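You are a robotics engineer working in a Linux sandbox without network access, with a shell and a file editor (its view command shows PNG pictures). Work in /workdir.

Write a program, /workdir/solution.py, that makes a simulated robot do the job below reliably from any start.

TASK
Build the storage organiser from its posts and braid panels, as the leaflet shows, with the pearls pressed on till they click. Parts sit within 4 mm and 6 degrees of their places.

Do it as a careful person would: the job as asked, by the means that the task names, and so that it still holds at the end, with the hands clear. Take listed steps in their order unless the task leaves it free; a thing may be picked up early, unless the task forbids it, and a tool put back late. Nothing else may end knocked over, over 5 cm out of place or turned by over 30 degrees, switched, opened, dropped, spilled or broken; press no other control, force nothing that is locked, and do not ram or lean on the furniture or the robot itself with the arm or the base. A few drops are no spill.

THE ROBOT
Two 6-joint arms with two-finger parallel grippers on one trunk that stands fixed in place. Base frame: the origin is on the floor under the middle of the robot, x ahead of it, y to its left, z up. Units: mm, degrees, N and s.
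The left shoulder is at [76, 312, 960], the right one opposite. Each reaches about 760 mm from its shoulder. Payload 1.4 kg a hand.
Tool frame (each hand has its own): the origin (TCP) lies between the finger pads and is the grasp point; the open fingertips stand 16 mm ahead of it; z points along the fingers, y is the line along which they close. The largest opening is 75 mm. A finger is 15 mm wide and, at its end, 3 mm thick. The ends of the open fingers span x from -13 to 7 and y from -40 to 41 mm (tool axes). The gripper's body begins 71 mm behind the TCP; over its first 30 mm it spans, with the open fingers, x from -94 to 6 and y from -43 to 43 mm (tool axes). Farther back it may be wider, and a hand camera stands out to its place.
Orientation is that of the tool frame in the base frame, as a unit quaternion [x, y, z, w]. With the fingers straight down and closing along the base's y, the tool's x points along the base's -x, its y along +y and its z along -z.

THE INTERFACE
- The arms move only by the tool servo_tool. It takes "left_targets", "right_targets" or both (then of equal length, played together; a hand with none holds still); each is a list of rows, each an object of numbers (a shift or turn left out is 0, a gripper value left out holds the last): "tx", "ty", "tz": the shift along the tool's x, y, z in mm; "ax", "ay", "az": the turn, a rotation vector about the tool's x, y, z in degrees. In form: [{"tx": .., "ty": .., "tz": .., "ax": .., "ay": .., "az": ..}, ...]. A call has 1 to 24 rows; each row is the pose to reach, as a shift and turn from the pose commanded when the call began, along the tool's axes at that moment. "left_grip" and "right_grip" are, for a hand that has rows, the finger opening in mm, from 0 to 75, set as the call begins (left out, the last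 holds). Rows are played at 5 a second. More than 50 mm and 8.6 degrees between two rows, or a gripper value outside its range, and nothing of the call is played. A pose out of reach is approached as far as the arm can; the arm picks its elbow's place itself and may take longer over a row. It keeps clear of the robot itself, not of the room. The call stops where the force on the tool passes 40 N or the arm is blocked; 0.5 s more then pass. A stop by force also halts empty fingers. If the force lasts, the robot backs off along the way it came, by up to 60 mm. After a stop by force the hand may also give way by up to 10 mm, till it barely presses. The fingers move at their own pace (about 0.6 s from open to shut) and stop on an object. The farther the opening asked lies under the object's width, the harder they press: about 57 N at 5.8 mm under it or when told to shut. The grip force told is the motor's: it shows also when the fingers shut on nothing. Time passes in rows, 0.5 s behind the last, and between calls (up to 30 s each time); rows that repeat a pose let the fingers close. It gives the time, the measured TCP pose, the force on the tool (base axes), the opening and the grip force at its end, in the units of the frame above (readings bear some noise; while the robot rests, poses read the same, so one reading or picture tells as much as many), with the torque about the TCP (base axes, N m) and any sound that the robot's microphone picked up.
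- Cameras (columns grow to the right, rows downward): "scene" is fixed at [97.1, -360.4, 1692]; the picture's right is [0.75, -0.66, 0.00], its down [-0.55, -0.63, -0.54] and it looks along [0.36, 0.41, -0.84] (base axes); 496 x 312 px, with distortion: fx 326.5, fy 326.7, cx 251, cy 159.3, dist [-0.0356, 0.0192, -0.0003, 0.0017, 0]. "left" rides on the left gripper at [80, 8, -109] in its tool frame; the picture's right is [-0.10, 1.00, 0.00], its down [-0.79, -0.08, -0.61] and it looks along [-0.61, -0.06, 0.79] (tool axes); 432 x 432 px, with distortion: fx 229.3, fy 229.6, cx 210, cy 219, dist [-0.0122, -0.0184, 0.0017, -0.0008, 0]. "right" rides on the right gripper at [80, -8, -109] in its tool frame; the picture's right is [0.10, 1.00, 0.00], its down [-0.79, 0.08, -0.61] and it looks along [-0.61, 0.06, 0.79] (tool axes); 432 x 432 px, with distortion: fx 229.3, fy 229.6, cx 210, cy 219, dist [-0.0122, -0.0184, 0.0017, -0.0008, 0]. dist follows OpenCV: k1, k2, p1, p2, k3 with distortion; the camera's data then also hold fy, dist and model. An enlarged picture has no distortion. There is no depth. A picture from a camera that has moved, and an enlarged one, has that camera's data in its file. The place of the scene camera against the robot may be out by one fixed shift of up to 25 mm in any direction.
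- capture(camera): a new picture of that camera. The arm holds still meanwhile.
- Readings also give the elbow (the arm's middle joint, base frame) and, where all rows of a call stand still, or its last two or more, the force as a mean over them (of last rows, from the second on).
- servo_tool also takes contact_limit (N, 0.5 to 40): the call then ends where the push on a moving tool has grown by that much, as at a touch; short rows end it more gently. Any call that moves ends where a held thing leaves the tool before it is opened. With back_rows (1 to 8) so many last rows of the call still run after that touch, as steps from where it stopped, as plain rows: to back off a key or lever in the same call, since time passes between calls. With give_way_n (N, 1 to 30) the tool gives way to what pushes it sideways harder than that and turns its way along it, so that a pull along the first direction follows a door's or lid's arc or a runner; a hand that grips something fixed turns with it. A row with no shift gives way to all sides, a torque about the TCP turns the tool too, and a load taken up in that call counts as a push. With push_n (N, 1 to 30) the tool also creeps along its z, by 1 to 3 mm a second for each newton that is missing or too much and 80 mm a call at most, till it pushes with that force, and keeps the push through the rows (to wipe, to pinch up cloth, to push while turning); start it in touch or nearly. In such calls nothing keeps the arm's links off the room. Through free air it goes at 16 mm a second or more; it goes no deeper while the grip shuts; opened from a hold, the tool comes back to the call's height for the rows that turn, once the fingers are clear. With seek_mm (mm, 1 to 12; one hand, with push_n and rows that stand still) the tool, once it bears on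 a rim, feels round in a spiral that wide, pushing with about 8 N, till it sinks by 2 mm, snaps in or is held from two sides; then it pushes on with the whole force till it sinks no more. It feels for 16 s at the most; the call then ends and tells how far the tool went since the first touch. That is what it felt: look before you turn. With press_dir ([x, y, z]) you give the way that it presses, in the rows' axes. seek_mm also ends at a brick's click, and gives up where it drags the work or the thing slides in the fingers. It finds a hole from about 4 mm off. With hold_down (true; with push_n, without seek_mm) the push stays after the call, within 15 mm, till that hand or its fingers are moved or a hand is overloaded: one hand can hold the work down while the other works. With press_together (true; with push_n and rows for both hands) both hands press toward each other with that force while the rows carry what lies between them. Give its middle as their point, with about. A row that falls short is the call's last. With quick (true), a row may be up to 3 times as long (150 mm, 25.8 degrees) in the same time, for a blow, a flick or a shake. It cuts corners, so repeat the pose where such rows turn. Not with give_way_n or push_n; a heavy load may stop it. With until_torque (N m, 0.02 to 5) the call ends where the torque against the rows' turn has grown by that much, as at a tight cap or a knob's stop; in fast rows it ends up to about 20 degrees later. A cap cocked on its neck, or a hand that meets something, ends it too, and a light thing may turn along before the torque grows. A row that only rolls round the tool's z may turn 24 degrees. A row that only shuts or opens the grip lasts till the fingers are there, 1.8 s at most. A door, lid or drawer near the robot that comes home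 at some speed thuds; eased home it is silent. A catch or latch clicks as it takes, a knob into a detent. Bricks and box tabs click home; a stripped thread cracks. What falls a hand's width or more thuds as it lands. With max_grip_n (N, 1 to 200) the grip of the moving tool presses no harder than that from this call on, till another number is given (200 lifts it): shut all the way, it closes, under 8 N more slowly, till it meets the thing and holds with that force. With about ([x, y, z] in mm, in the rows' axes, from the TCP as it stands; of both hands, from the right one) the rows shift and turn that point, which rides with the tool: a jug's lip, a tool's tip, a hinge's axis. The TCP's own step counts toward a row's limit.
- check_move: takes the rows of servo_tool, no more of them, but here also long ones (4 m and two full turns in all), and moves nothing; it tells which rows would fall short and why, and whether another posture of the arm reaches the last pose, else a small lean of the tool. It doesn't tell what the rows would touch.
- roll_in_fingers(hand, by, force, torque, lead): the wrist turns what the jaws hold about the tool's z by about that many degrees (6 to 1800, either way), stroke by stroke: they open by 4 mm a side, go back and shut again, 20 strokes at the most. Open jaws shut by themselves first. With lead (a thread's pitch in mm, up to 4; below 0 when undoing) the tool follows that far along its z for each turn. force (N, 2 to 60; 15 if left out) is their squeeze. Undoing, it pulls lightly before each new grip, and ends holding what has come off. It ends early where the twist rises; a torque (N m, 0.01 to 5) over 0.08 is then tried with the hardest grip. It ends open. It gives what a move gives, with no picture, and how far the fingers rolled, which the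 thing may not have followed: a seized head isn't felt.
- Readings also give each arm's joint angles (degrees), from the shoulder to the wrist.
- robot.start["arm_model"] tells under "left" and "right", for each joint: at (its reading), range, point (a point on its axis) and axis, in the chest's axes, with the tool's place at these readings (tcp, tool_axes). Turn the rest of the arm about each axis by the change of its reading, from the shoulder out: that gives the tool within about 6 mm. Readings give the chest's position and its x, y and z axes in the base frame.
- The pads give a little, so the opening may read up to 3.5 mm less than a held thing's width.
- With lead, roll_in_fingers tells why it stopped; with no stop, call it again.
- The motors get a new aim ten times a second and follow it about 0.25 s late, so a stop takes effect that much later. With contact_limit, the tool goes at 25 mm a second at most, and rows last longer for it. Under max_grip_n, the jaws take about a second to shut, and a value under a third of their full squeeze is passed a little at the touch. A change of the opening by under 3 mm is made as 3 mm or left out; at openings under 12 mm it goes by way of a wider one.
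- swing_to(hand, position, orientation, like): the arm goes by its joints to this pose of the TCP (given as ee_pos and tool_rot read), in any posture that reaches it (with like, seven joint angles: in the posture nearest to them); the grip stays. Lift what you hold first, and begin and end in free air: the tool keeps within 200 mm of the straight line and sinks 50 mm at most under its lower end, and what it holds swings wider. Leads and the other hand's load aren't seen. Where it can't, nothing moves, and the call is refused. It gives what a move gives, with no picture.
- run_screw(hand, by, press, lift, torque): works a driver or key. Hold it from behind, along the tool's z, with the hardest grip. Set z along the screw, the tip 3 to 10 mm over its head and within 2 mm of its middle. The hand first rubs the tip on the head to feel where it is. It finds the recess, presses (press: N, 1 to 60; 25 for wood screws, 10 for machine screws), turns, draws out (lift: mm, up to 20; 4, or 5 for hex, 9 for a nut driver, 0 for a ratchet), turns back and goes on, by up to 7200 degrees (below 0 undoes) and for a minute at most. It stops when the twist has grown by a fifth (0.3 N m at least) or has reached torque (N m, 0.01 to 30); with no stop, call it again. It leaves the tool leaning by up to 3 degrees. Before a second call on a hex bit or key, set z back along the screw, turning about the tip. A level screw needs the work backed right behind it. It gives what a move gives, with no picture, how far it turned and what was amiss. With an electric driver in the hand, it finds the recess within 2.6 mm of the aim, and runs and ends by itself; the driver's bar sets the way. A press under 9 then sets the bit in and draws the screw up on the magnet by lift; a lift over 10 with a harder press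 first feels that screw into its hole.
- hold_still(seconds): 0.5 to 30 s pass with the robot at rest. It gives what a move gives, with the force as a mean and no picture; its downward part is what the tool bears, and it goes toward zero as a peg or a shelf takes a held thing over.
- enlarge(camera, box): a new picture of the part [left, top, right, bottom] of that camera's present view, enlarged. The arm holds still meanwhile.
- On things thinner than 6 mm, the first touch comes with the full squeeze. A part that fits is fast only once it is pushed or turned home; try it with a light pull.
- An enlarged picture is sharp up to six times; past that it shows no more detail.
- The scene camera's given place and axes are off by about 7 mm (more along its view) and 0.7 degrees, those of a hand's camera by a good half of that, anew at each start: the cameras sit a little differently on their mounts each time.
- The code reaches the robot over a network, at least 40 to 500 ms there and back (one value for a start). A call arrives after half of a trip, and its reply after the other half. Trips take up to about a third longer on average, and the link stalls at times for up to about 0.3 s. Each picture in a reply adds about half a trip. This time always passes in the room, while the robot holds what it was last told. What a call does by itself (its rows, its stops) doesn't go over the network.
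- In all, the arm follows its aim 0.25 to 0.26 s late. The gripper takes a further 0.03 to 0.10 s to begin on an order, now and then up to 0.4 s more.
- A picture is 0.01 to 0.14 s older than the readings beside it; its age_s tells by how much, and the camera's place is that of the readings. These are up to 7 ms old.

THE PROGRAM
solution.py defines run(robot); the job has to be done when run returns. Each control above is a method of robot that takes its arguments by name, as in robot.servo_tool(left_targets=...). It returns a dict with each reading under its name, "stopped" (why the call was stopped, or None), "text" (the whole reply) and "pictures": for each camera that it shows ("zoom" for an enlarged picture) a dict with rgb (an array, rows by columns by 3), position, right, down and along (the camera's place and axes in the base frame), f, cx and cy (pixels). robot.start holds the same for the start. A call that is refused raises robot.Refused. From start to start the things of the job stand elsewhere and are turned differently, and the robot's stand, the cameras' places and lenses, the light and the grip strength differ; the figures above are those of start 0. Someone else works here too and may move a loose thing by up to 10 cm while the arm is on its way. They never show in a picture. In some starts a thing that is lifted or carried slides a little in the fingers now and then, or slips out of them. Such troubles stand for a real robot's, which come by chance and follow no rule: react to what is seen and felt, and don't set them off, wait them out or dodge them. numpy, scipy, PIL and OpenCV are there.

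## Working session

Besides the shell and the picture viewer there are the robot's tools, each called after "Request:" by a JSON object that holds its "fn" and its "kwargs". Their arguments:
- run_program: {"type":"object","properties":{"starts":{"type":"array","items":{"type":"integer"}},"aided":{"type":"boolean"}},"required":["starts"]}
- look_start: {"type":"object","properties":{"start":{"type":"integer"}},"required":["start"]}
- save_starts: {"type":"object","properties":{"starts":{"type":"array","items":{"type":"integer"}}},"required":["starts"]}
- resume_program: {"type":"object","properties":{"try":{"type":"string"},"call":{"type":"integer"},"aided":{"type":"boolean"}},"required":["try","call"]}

Start 0 reads:
t: 0.0
left_ee_pos: [254.2, 467.9, 970.5]
left_tool_rot: [-0.004, 1.0, 0.001, -0.002]
left_ft_force: [0.1, 0.2, 0.0]
left_torque: [0.02, 0.0, -0.03]
left_width: 75.0
left_gripper_force: 0.0
left_joint angles: [-35.2, 4.4, 0.0, 102.2, 73.5, 90.2, -34.6]
left_elbow: [92.9, 322.9, 1223.0]
right_ee_pos: [265.2, -452.1, 970.9]
right_tool_rot: [0.005, 1.0, 0.001, -0.005]
right_ft_force: [0.1, -0.6, 0.5]
right_torque: [-0.02, 0.04, 0.01]
right_width: 75.0
right_gripper_force: 0.0
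right_joint angles: [-31.4, 4.9, 0.0, 101.6, 74.0, 90.3, -30.7]
right_elbow: [96.0, -321.9, 1223.0]
chest position: [-0.0, -0.1, 959.9]
chest axes: [[1.0, 0.0, 0.0], [0.0, 1.0, 0.0], [0.0, 0.0, 1.0]]
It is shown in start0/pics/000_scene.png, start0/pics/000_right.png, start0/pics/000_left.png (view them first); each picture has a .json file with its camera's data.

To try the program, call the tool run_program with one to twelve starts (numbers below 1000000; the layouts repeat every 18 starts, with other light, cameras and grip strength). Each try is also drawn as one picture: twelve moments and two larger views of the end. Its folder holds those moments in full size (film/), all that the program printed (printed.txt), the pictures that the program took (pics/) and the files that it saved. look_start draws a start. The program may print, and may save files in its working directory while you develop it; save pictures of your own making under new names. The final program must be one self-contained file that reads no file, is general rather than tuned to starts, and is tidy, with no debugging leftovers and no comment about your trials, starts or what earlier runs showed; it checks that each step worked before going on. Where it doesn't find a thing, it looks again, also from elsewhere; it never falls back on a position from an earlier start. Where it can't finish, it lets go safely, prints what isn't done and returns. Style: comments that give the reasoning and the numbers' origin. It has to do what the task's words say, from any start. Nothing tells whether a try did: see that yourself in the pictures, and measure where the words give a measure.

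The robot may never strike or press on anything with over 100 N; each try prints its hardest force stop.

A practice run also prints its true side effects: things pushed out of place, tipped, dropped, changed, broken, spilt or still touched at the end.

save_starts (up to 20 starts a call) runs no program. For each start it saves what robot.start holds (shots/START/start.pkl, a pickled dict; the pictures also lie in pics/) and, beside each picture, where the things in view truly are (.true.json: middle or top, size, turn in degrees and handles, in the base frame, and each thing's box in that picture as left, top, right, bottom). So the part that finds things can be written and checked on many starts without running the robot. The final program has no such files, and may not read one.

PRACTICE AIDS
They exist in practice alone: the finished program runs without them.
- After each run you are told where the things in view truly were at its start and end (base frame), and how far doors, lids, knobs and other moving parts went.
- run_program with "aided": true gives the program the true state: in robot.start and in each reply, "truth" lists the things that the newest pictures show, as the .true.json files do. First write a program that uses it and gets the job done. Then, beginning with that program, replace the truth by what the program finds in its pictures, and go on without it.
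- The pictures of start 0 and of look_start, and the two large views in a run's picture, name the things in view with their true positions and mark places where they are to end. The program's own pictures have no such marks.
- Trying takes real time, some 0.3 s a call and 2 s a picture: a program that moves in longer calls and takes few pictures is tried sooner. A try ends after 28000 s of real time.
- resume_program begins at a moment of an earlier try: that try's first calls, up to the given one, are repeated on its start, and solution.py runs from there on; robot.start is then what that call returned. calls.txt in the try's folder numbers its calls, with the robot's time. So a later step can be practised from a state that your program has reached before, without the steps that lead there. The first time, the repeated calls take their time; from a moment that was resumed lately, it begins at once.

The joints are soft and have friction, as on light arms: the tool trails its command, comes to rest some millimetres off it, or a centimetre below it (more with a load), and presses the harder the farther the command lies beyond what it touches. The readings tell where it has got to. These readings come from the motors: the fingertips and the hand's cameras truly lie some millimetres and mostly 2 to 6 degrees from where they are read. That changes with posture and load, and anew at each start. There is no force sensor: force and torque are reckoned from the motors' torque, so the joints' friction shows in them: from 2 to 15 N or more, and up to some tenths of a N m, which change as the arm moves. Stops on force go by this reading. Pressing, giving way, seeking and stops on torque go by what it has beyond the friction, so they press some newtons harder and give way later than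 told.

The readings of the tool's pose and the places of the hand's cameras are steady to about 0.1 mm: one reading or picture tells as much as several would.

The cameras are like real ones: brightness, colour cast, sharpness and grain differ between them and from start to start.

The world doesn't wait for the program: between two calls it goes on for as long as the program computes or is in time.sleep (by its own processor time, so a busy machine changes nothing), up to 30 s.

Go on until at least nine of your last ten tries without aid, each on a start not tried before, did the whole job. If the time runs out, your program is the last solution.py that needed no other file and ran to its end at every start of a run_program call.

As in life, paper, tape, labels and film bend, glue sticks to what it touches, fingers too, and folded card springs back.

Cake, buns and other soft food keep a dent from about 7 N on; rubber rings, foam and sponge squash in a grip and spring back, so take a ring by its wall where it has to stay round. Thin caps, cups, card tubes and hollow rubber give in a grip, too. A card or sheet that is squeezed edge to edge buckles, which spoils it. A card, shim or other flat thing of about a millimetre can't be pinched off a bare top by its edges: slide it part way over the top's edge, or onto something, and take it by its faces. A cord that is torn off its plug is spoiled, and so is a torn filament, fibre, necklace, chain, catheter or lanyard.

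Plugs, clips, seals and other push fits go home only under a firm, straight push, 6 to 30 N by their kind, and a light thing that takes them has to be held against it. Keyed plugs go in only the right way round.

```bash
cd /workdir; ls -laR . | head -100; nproc; free -g; python3 -V; pip list 2>/dev/null
```

```text
.:
total 16
drwxr-xr-x  4 agent agent 4096 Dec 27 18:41 .
drwxr-xr-x 22 root  root  4096 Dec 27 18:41 ..
drwxr-xr-x  2 agent agent 4096 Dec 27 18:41 pics
drwxr-xr-x  3 agent agent 4096 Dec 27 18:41 start0

./pics:
total 8
drwxr-xr-x 2 agent agent 4096 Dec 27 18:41 .
drwxr-xr-x 4 agent agent 4096 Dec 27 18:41 ..

./start0:
total 12
drwxr-xr-x 3 agent agent 4096 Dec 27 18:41 .
drwxr-xr-x 4 agent agent 4096 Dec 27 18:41 ..
drwxr-xr-x 2 agent agent 4096 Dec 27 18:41 pics

./start0/pics:
total 780
drwxr-xr-x 2 agent agent   4096 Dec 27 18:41 .
drwxr-xr-x 3 agent agent   4096 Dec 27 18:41 ..
-rw-r--r-- 1 agent agent    274 Jan  1  1970 000_left.json
-rw-r--r-- 1 agent agent 266116 Jan  1  1970 000_left.png
-rw-r--r-- 1 agent agent    275 Jan  1  1970 000_right.json
-rw-r--r-- 1 agent agent 246378 Jan  1  1970 000_right.png
-rw-r--r-- 1 agent agent    274 Jan  1  1970 000_scene.json
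-rw-r--r-- 1 agent agent 261489 Jan  1  1970 000_scene.png
2
               total        used        free      shared  buff/cache   available
Mem:               3           0           3           0           0           3
Swap:              0           0           0
Python 3.13.15
```

View /workdir/start0/pics/000_scene.png

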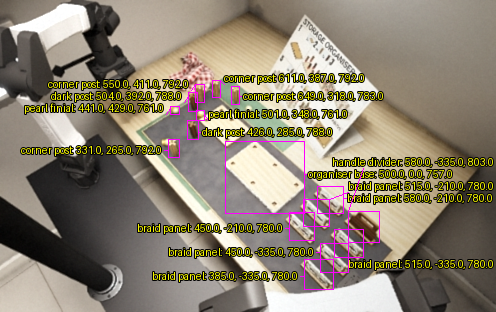

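View /workdir/start0/pics/000_right.png

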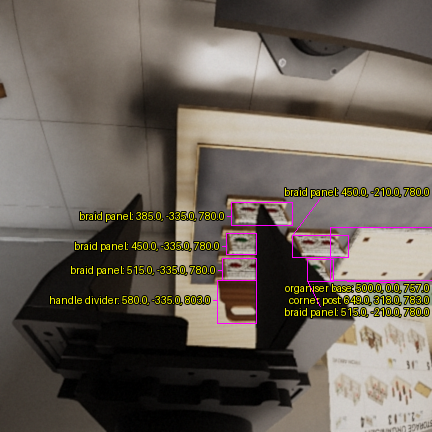

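View /workdir/start0/pics/000_left.png

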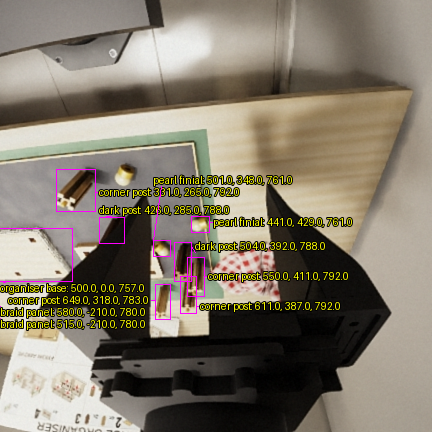

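Request:
{"fn": "save_starts", "kwargs": {"starts": [0,1,2,3,4,5,6,7,8,9,10,11,12,13,14,15,16,17]}}

```text
shots/0: start.pkl, pics/000_scene.true.json, pics/000_right.true.json, pics/000_left.true.json
shots/1: start.pkl, pics/000_scene.true.json, pics/000_right.true.json, pics/000_left.true.json
shots/2: start.pkl, pics/000_scene.true.json, pics/000_right.true.json, pics/000_left.true.json
shots/3: start.pkl, pics/000_scene.true.json, pics/000_right.true.json, pics/000_left.true.json
shots/4: start.pkl, pics/000_scene.true.json, pics/000_right.true.json, pics/000_left.true.json
shots/5: start.pkl, pics/000_scene.true.json, pics/000_right.true.json, pics/000_left.true.json
shots/6: start.pkl, pics/000_scene.true.json, pics/000_right.true.json, pics/000_left.true.json
shots/7: start.pkl, pics/000_scene.true.json, pics/000_right.true.json, pics/000_left.true.json
shots/8: start.pkl, pics/000_scene.true.json, pics/000_right.true.json, pics/000_left.true.json
shots/9: start.pkl, pics/000_scene.true.json, pics/000_right.true.json, pics/000_left.true.json
shots/10: start.pkl, pics/000_scene.true.json, pics/000_right.true.json, pics/000_left.true.json
shots/11: start.pkl, pics/000_scene.true.json, pics/000_right.true.json, pics/000_left.true.json
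shots/12: start.pkl, pics/000_scene.true.json, pics/000_right.true.json, pics/000_left.true.json
shots/13: start.pkl, pics/000_scene.true.json, pics/000_right.true.json, pics/000_left.true.json
shots/14: start.pkl, pics/000_scene.true.json, pics/000_right.true.json, pics/000_left.true.json
shots/15: start.pkl, pics/000_scene.true.json, pics/000_right.true.json, pics/000_left.true.json
shots/16: start.pkl, pics/000_scene.true.json, pics/000_right.true.json, pics/000_left.true.json
shots/17: start.pkl, pics/000_scene.true.json, pics/000_right.true.json, pics/000_left.true.json
```

```bash
cd /workdir; cat start0/pics/*.json; ls -R shots | head -30; python3 -c "
import numpy, scipy, cv2, PIL; print(numpy.__version__, scipy.__version__, cv2.__version__, PIL.__version__)
import importlib
for m in ['matplotlib','sklearn','torch','skimage','numba','mujoco']:
    try: importlib.import_module(m); print(m,'ok')
    except Exception as e: print(m,'no')
"; which gcc g++ cc
```

```text
{"position": [174.3, 475.3, 1080.2], "right": [0.0889, 0.996, 0.0002], "down": [0.79, -0.0706, 0.6091], "along": [0.6066, -0.0541, -0.7931], "f": 229.3, "cx": 210.0, "cy": 219.0, "fy": 229.6, "dist": [-0.0122, -0.0184, 0.0017, -0.0008, 0], "model": "radial", "age_s": 0.031}{"position": [185.9, -458.9, 1081.7], "right": [-0.0856, 0.9963, 0.0021], "down": [0.795, 0.0671, 0.603], "along": [0.6007, 0.0534, -0.7977], "f": 229.3, "cx": 210.0, "cy": 219.0, "fy": 229.6, "dist": [-0.0122, -0.0184, 0.0017, -0.0008, 0], "model": "radial", "age_s": 0.031}{"position": [97.1, -360.4, 1692.0], "right": [0.7516, -0.6596, 0.0], "down": [-0.5533, -0.6306, -0.5443], "along": [0.359, 0.4091, -0.8389], "f": 326.5, "cx": 251.0, "cy": 159.3, "fy": 326.7, "dist": [-0.0356, 0.0192, -0.0003, 0.0017, 0], "model": "radial", "age_s":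 0.044}shots:
0
1
10
11
12
13
14
15
16
17
2
3
4
5
6
7
8
9

shots/0:
pics
start.pkl

shots/0/pics:
000_left.json
000_left.png
000_left.true.json
000_right.json
000_right.png
2.3.5 1.16.1 4.12.0 12.3.0
matplotlib no
sklearn no
torch no
skimage no
numba no
mujoco okwhich: no gcc in (/usr/local/sbin:/usr/local/bin:/usr/sbin:/usr/bin:/sbin:/bin)
which: no g++ in (/usr/local/sbin:/usr/local/bin:/usr/sbin:/usr/bin:/sbin:/bin)
which: no cc in (/usr/local/sbin:/usr/local/bin:/usr/sbin:/usr/bin:/sbin:/bin)
```

```bash
cd /workdir; cat shots/0/pics/000_scene.true.json; echo; python3 -c "
import pickle
s=pickle.load(open('shots/0/start.pkl','rb'))
for k,v in s.items():
    if k!='pictures': print(k,':',v)
print({k:list(v.keys()) for k,v in s['pictures'].items()})
"
```

```text
{"time_s": 0.0, "things": [{"name": "organiser base", "centre": [500.0, 0.0, 757.0], "size": [241.0, 141.0, 16.0], "yaw": -90.0, "tilt": 0, "foot_top_z": [749.0, 765.0], "box": [225, 141, 304, 213]}, {"name": "corner post", "centre": [550.0, 411.0, 792.0], "size": [22.0, 22.0, 86.0], "yaw": 36.0, "tilt": 0, "foot_top_z": [749.0, 835.0], "box": [195, 84, 204, 102]}, {"name": "corner post", "centre": [649.0, 318.0, 783.0], "size": [22.0, 22.0, 86.0], "yaw": -102.0, "tilt": 0, "foot_top_z": [740.0, 826.0], "box": [231, 86, 239, 104]}, {"name": "dark post", "centre": [426.0, 285.0, 788.0], "size": [22.0, 22.0, 78.0], "yaw": -13.0, "tilt": 0, "foot_top_z": [749.0, 827.0], "box": [187, 120, 198, 139]}, {"name": "dark post", "centre": [504.0, 392.0, 788.0], "size": [22.0, 22.0, 78.0], "yaw": -25.0, "tilt": 0, "foot_top_z": [749.0, 827.0], "box": [188, 92, 197, 111]}, {"name": "corner post", "centre": [331.0, 265.0, 792.0], "size": [22.0, 22.0, 86.0], "yaw": 146.0, "tilt": 0, "foot_top_z": [749.0, 835.0], "box": [168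, 139, 179, 157]}, {"name": "corner post", "centre": [611.0, 387.0, 792.0], "size": [22.0, 22.0, 86.0], "yaw": 40.0, "tilt": 0, "foot_top_z": [749.0, 835.0], "box": [212, 80, 220, 97]}, {"name": "braid panel", "centre": [580.0, -210.0, 780.0], "size": [86.0, 6.0, 62.0], "yaw": -90.0, "tilt": 0, "foot_top_z": [749.0, 811.0], "box": [317, 186, 343, 213]}, {"name": "braid panel", "centre": [515.0, -335.0, 780.0], "size": [86.0, 6.0, 62.0], "yaw": -90.0, "tilt": 0, "foot_top_z": [749.0, 811.0], "box": [334, 229, 363, 257]}, {"name": "braid panel", "centre": [450.0, -210.0, 780.0], "size": [86.0, 6.0, 62.0], "yaw": -90.0, "tilt": 0, "foot_top_z": [749.0, 811.0], "box": [289, 212, 314, 240]}, {"name": "braid panel", "centre": [385.0, -335.0, 780.0], "size": [86.0, 6.0, 62.0], "yaw": -90.0, "tilt": 0, "foot_top_z": [749.0, 811.0], "box": [304, 259, 333, 289]}, {"name": "braid panel", "centre": [450.0, -335.0, 780.0], "size": [86.0, 6.0, 62.0], "yaw": -90.0, "tilt": 0, "foot_top_z": [749.0, 811.0], "box": [320, 243, 348, 272]}, {"name": "braid panel", "centre": [515.0, -210.0, 780.0], "size": [86.0, 6.0, 62.0], "yaw": -90.0, "tilt": 0, "foot_top_z": [749.0, 811.0], "box": [303, 199, 329, 226]}, {"name": "handle divider", "centre": [580.0, -335.0, 803.0], "size": [86.0, 6.0, 108.0], "yaw": -90.0, "tilt": 0, "foot_top_z": [749.0, 857.0], "box": [348, 211, 379, 242]}, {"name": "pearl finial", "centre": [441.0, 429.0, 761.0], "size": [24.0, 23.0, 30.0], "yaw": 15.0, "tilt": 87, "foot_top_z": [748.0, 773.0], "box": [170, 106, 179, 114]}, {"name": "pearl finial", "centre": [501.0, 348.0, 761.0], "size": [24.0, 23.0, 30.0], "yaw": 123.0, "tilt": 88, "foot_top_z": [748.0, 773.0], "box": [196, 110, 204, 120]}]}
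stopped : None
text : t: 0.0
left_ee_pos: [254.2, 467.9, 970.5]
left_tool_rot: [-0.004, 1.0, 0.001, -0.002]
left_ft_force: [0.1, 0.2, 0.0]
left_torque: [0.02, 0.0, -0.03]
left_width: 75.0
left_gripper_force: 0.0
left_joint angles: [-35.2, 4.4, 0.0, 102.2, 73.5, 90.2, -34.6]
left_elbow: [92.9, 322.9, 1223.0]
right_ee_pos: [265.2, -452.1, 970.9]
right_tool_rot: [0.005, 1.0, 0.001, -0.005]
right_ft_force: [0.1, -0.6, 0.5]
right_torque: [-0.02, 0.04, 0.01]
right_width: 75.0
right_gripper_force: 0.0
right_joint angles: [-31.4, 4.9, 0.0, 101.6, 74.0, 90.3, -30.7]
right_elbow: [96.0, -321.9, 1223.0]
chest position: [-0.0, -0.1, 959.9]
chest axes: [[1.0, 0.0, 0.0], [0.0, 1.0, 0.0], [0.0, 0.0, 1.0]]
t : 0.0
left_ee_pos : [254.2, 467.9, 970.5]
left_tool_rot : [-0.004, 1.0, 0.001, -0.002]
left_ft_force : [0.1, 0.2, 0.0]
left_torque : [0.02, 0.0, -0.03]
left_width : 75.0
left_gripper_force : 0.0
left_joint angles : [-35.2, 4.4, 0.0, 102.2, 73.5, 90.2, -34.6]
left_elbow : [92.9, 322.9, 1223.0]
right_ee_pos : [265.2, -452.1, 970.9]
right_tool_rot : [0.005, 1.0, 0.001, -0.005]
right_ft_force : [0.1, -0.6, 0.5]
right_torque : [-0.02, 0.04, 0.01]
right_width : 75.0
right_gripper_force : 0.0
right_joint angles : [-31.4, 4.9, 0.0, 101.6, 74.0, 90.3, -30.7]
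right_elbow : [96.0, -321.9, 1223.0]
chest position : [-0.0, -0.1, 959.9]
chest axes : [[1.0, 0.0, 0.0], [0.0, 1.0, 0.0], [0.0, 0.0, 1.0]]
arm_model : {'left': {'at': [-35.17, 4.44, 0.0, 102.17, 73.52, 90.16, -34.63], 'range': [[-148.0, 173.0], [-88.0, 118.0], [0.0, 0.0], [2.0, 175.0], [-88.0, 88.0], [2.0, 178.0], [-118.0, 118.0]], 'point': [[60.0, 300.0, -40.9], [76.4, 311.5, 0.0], [76.4, 311.5, 0.0], [93.1, 323.3, 263.2], [299.0, 468.4, 250.7], [331.1, 491.1, 176.6], [298.7, 468.4, 141.4]], 'axis': [[0.0, 0.0, -1.0], [-0.5761, 0.8174, 0.0], [0.0, 0.0, 0.0], [-0.5761, 0.8174, 0.0], [-0.5761, 0.8174, 0.0], [0.8174, 0.5761, -0.0024], [0.0035, -0.0009, 1.0]], 'slides': [False, False, False, False, False, False, False], 'tcp': [254.3, 468.0, 10.5], 'tool_axes': [[-1.0, -0.0095, 0.0035], [-0.0095, 1.0, 0.0009], [-0.0035, 0.0009, -1.0]]}, 'right': {'at': [-31.37, 4.93, 0.0, 101.64, 74.02, 90.25, -30.75], 'range': [[-148.0, 173.0], [-88.0, 118.0], [0.0, 0.0], [2.0, 175.0], [-88.0, 88.0], [2.0, 178.0], [-118.0, 118.0]], 'point': [[60.0, -300.0, -40.9], [77.1, -310.4, 0.0], [77.1, -310.4, 0.0], [96.5, -322.2, 263.0], [311.6, -453.3, 250.6], [344.6, -473.5, 176.2], [310.5, -452.9, 141.3]], 'axis': [[0.0, 0.0, 1.0], [0.5205, 0.8538, 0.0], [0.0, 0.0, 0.0], [0.5205, 0.8538, 0.0], [0.5205, 0.8538, 0.0], [-0.8538, 0.5205, 0.0104], [-0.0111, 0.0016, -0.9999]], 'slides': [False, False, False, False, False, False, False], 'tcp': [265.1, -452.2, 10.8], 'tool_axes': [[-0.9999, 0.0108, 0.0112], [0.0108, 0.9999, 0.0015], [-0.0111, 0.0016, -0.9999]]}}
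{'scene': ['position', 'right', 'down', 'along', 'f', 'cx', 'cy', 'fy', 'dist', 'model', 'age_s', 'rgb'], 'right': ['position', 'right', 'down', 'along', 'f', 'cx', 'cy', 'fy', 'dist', 'model', 'age_s', 'rgb'], 'left': ['position', 'right', 'down', 'along', 'f', 'cx', 'cy', 'fy', 'dist', 'model', 'age_s', 'rgb']}
```

```bash
cd /workdir; cat > solution.py <<'E'
def run(robot):
    for box in ([280,10,400,170],[290,10,380,90],[280,70,370,150],[130,60,260,180],[215,130,320,220],[280,175,390,300]):
        r=robot.enlarge(camera="scene", box=box)
        print(r["text"]); print({k:(v if k!='rgb' else v.shape) for k,v in r["pictures"]["zoom"].items()})
    r=robot.enlarge(camera="left", box=[0,300,130,430])
    r=robot.enlarge(camera="left", box=[40,140,220,320])
    r=robot.enlarge(camera="right", box=[200,180,360,340])
E
```

```text
(no output)
```

Request:
{"fn": "run_program", "kwargs": {"starts": [0], "aided": true}}

```text
start 0: the program ran to its end; ended at 3 s after 9 calls; force stops 0; side effects: none; picture: runs/002_start0/film.png
truly, at the start (base frame, mm): organiser base middle [500.0, 0.0, 757.0], turned -90.0 degrees; corner post middle [550.0, 411.0, 792.0], turned 36.0 degrees; corner post middle [649.0, 318.0, 783.0], turned -102.0 degrees; dark post middle [426.0, 285.0, 788.0], turned -13.0 degrees; dark post middle [504.0, 392.0, 788.0], turned -25.0 degrees; corner post middle [331.0, 265.0, 792.0], turned 146.0 degrees; corner post middle [611.0, 387.0, 792.0], turned 40.0 degrees; braid panel middle [580.0, -210.0, 780.0], turned -90.0 degrees; braid panel middle [515.0, -335.0, 780.0], turned -90.0 degrees; braid panel middle [450.0, -210.0, 780.0], turned -90.0 degrees; braid panel middle [385.0, -335.0, 780.0], turned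 -90.0 degrees; braid panel middle [450.0, -335.0, 780.0], turned -90.0 degrees; braid panel middle [515.0, -210.0, 780.0], turned -90.0 degrees; handle divider middle [580.0, -335.0, 803.0], turned -90.0 degrees; pearl finial middle [441.0, 429.0, 761.0], turned 15.0 degrees; pearl finial middle [501.0, 348.0, 761.0], turned 123.0 degrees
truly, at the end (base frame, mm): organiser base middle [500.0, 0.0, 757.0], turned -90.0 degrees; corner post middle [550.0, 411.0, 792.0], turned 36.0 degrees; corner post middle [649.0, 318.0, 783.0], turned -102.0 degrees; dark post middle [426.0, 285.0, 788.0], turned -13.0 degrees; dark post middle [504.0, 392.0, 788.0], turned -25.0 degrees; corner post middle [331.0, 265.0, 792.0], turned 146.0 degrees; corner post middle [611.0, 387.0, 792.0], turned 40.0 degrees; braid panel middle [580.0, -210.0, 780.0], turned -90.0 degrees; braid panel middle [515.0, -335.0, 780.0], turned -90.0 degrees; braid panel middle [450.0, -210.0, 780.0], turned -90.0 degrees; braid panel middle [385.0, -335.0, 780.0], turned -90.0 degrees; braid panel middle [450.0, -335.0, 780.0], turned -90.0 degrees; braid panel middle [515.0, -210.0, 780.0], turned -90.0 degrees; handle divider middle [580.0, -335.0, 803.0], turned -90.0 degrees; pearl finial middle [441.0, 429.0, 761.0], turned 15.0 degrees; pearl finial middle [501.0, 348.0, 761.0], turned 123.0 degrees
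1.93 times; it has an f, cx and cy of its own
{'position': array([  97.1, -360.4, 1692. ]), 'right': array([ 0.7516, -0.6596,  0.    ]), 'down': array([-0.5533, -0.6306, -0.5443]), 'along': array([ 0.359 ,  0.4091, -0.8389]), 'f': 630.4, 'cx': 74.9, 'cy': 290.7, 'age_s': 0.051, 'rgb': (312, 496, 3)}
3.84 times; it has an f, cx and cy of its own
{'position': array([  97.1, -360.4, 1692. ]), 'right': array([ 0.7516, -0.6596,  0.    ]), 'down': array([-0.5533, -0.6306, -0.5443]), 'along': array([ 0.359 ,  0.4091, -0.8389]), 'f': 1253.0, 'cx': -76.4, 'cy': 577.6, 'age_s': 0.027, 'rgb': (312, 496, 3)}
3.87 times; it has an f, cx and cy of its own
{'position': array([  97.1, -360.4, 1692. ]), 'right': array([ 0.7516, -0.6596,  0.    ]), 'down': array([-0.5533, -0.6306, -0.5443]), 'along': array([ 0.359 ,  0.4091, -0.8389]), 'f': 1264.6, 'cx': -39.6, 'cy': 347.4, 'age_s': 0.036, 'rgb': (312, 496, 3)}
2.58 times; it has an f, cx and cy of its own
{'position': array([  97.1, -360.4, 1692. ]), 'right': array([ 0.7516, -0.6596,  0.    ]), 'down': array([-0.5533, -0.6306, -0.5443]), 'along': array([ 0.359 ,  0.4091, -0.8389]), 'f': 841.7, 'cx': 393.7, 'cy': 257.9, 'age_s': 0.046, 'rgb': (312, 496, 3)}
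3.46 times; it has an f, cx and cy of its own
{'position': array([  97.1, -360.4, 1692. ]), 'right': array([ 0.7516, -0.6596,  0.    ]), 'down': array([-0.5533, -0.6306, -0.5443]), 'along': array([ 0.359 ,  0.4091, -0.8389]), 'f': 1128.6, 'cx': 190.9, 'cy': 101.2, 'age_s': 0.045, 'rgb': (312, 496, 3)}
2.47 times; it has an f, cx and cy of its own
{'position': array([  97.1, -360.4, 1692. ]), 'right': array([ 0.7516, -0.6596,  0.    ]), 'down': array([-0.5533, -0.6306, -0.5443]), 'along': array([ 0.359 ,  0.4091, -0.8389]), 'f': 805.2, 'cx': 39.4, 'cy': -38.7, 'age_s': 0.021, 'rgb': (312, 496, 3)}
```

```bash
cd /workdir; ls -R runs; cat runs/002_start0/calls.txt; head -50 runs/002_start0/printed.txt
```

```text
runs:
002_start0

runs/002_start0:
calls.txt
film
film.png
pics
printed.txt
solution.py

runs/002_start0/film:
00_0s.png
01_0s.png
02_0s.png
03_0s.png
04_0s.png
05_0s.png
06_3s.png
07_3s.png
08_3s.png
09_3s.png
10_3s.png
11_3s.png

runs/002_start0/pics:
000_left.json
000_left.png
000_right.json
000_right.png
000_scene.json
000_scene.png
001_zoom.json
001_zoom.png
002_zoom.json
002_zoom.png
003_zoom.json
003_zoom.png
004_zoom.json
004_zoom.png
005_zoom.json
005_zoom.png
006_zoom.json
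006_zoom.png
007_zoom.json
007_zoom.png
008_zoom.json
008_zoom.png
009_zoom.json
009_zoom.png
1 0.1 s enlarge
2 0.5 s enlarge
3 0.8 s enlarge
4 1.1 s enlarge
5 1.4 s enlarge
6 1.7 s enlarge
7 2.0 s enlarge
8 2.3 s enlarge
9 2.6 s enlarge
1.93 times; it has an f, cx and cy of its own
{'position': array([  97.1, -360.4, 1692. ]), 'right': array([ 0.7516, -0.6596,  0.    ]), 'down': array([-0.5533, -0.6306, -0.5443]), 'along': array([ 0.359 ,  0.4091, -0.8389]), 'f': 630.4, 'cx': 74.9, 'cy': 290.7, 'age_s': 0.051, 'rgb': (312, 496, 3)}
3.84 times; it has an f, cx and cy of its own
{'position': array([  97.1, -360.4, 1692. ]), 'right': array([ 0.7516, -0.6596,  0.    ]), 'down': array([-0.5533, -0.6306, -0.5443]), 'along': array([ 0.359 ,  0.4091, -0.8389]), 'f': 1253.0, 'cx': -76.4, 'cy': 577.6, 'age_s': 0.027, 'rgb': (312, 496, 3)}
3.87 times; it has an f, cx and cy of its own
{'position': array([  97.1, -360.4, 1692. ]), 'right': array([ 0.7516, -0.6596,  0.    ]), 'down': array([-0.5533, -0.6306, -0.5443]), 'along': array([ 0.359 ,  0.4091, -0.8389]), 'f': 1264.6, 'cx': -39.6, 'cy': 347.4, 'age_s': 0.036, 'rgb': (312, 496, 3)}
2.58 times; it has an f, cx and cy of its own
{'position': array([  97.1, -360.4, 1692. ]), 'right': array([ 0.7516, -0.6596,  0.    ]), 'down': array([-0.5533, -0.6306, -0.5443]), 'along': array([ 0.359 ,  0.4091, -0.8389]), 'f': 841.7, 'cx': 393.7, 'cy': 257.9, 'age_s': 0.046, 'rgb': (312, 496, 3)}
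3.46 times; it has an f, cx and cy of its own
{'position': array([  97.1, -360.4, 1692. ]), 'right': array([ 0.7516, -0.6596,  0.    ]), 'down': array([-0.5533, -0.6306, -0.5443]), 'along': array([ 0.359 ,  0.4091, -0.8389]), 'f': 1128.6, 'cx': 190.9, 'cy': 101.2, 'age_s': 0.045, 'rgb': (312, 496, 3)}
2.47 times; it has an f, cx and cy of its own
{'position': array([  97.1, -360.4, 1692. ]), 'right': array([ 0.7516, -0.6596,  0.    ]), 'down': array([-0.5533, -0.6306, -0.5443]), 'along': array([ 0.359 ,  0.4091, -0.8389]), 'f': 805.2, 'cx': 39.4, 'cy': -38.7, 'age_s': 0.021, 'rgb': (312, 496, 3)}
```

View /workdir/runs/002_start0/film.png

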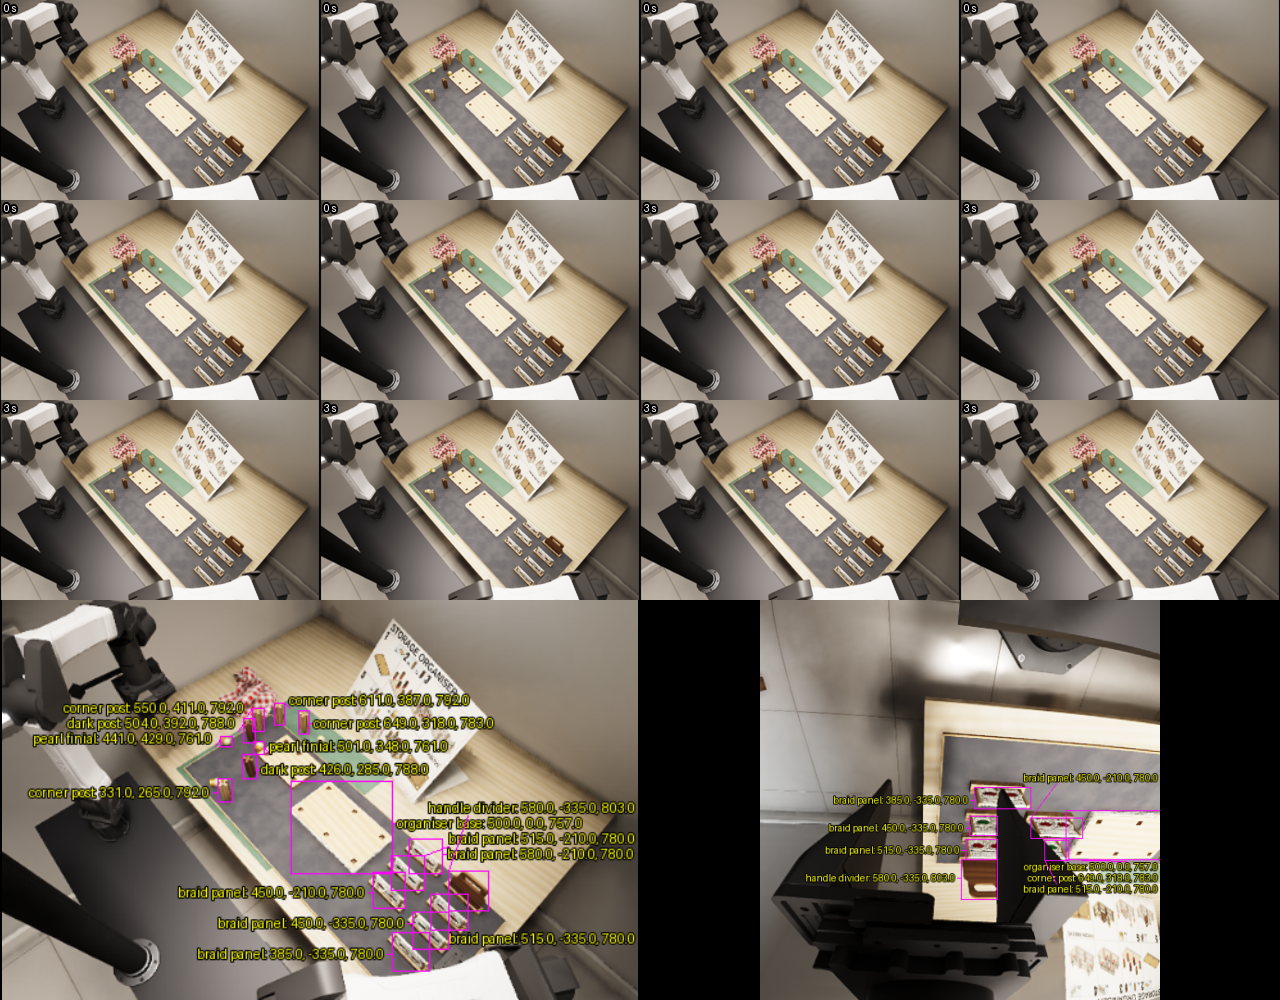

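```bash
cd /workdir; mkdir -p tmp; cat > mont.py <<'E'
import sys, cv2, numpy as np
def mont(files, cols, scale=1.0, out='tmp/m.png', label=True):
    ims=[cv2.imread(f) if isinstance(f,str) else f for f in files]
    ims=[cv2.resize(i,None,fx=scale,fy=scale,interpolation=cv2.INTER_CUBIC if scale>1 else cv2.INTER_AREA) for i in ims]
    h=max(i.shape[0] for i in ims); w=max(i.shape[1] for i in ims)
    rows=(len(ims)+cols-1)//cols
    M=np.zeros((rows*h,cols*w,3),np.uint8)
    for k,i in enumerate(ims):
        r,c=divmod(k,cols); M[r*h:r*h+i.shape[0],c*w:c*w+i.shape[1]]=i
        if label:
            t=files[k].split('/')[-1][:-4] if isinstance(files[k],str) else str(k)
            cv2.putText(M,t,(c*w+3,r*h+14),cv2.FONT_HERSHEY_SIMPLEX,0.45,(0,255,255),1)
    cv2.imwrite(out,M)
if __name__=='__main__':
    mont(sys.argv[3:],int(sys.argv[1]),float(sys.argv[2]))
E
python3 mont.py 2 1.6 runs/002_start0/pics/00[1-6]_zoom.png
```

```text
(no output)
```

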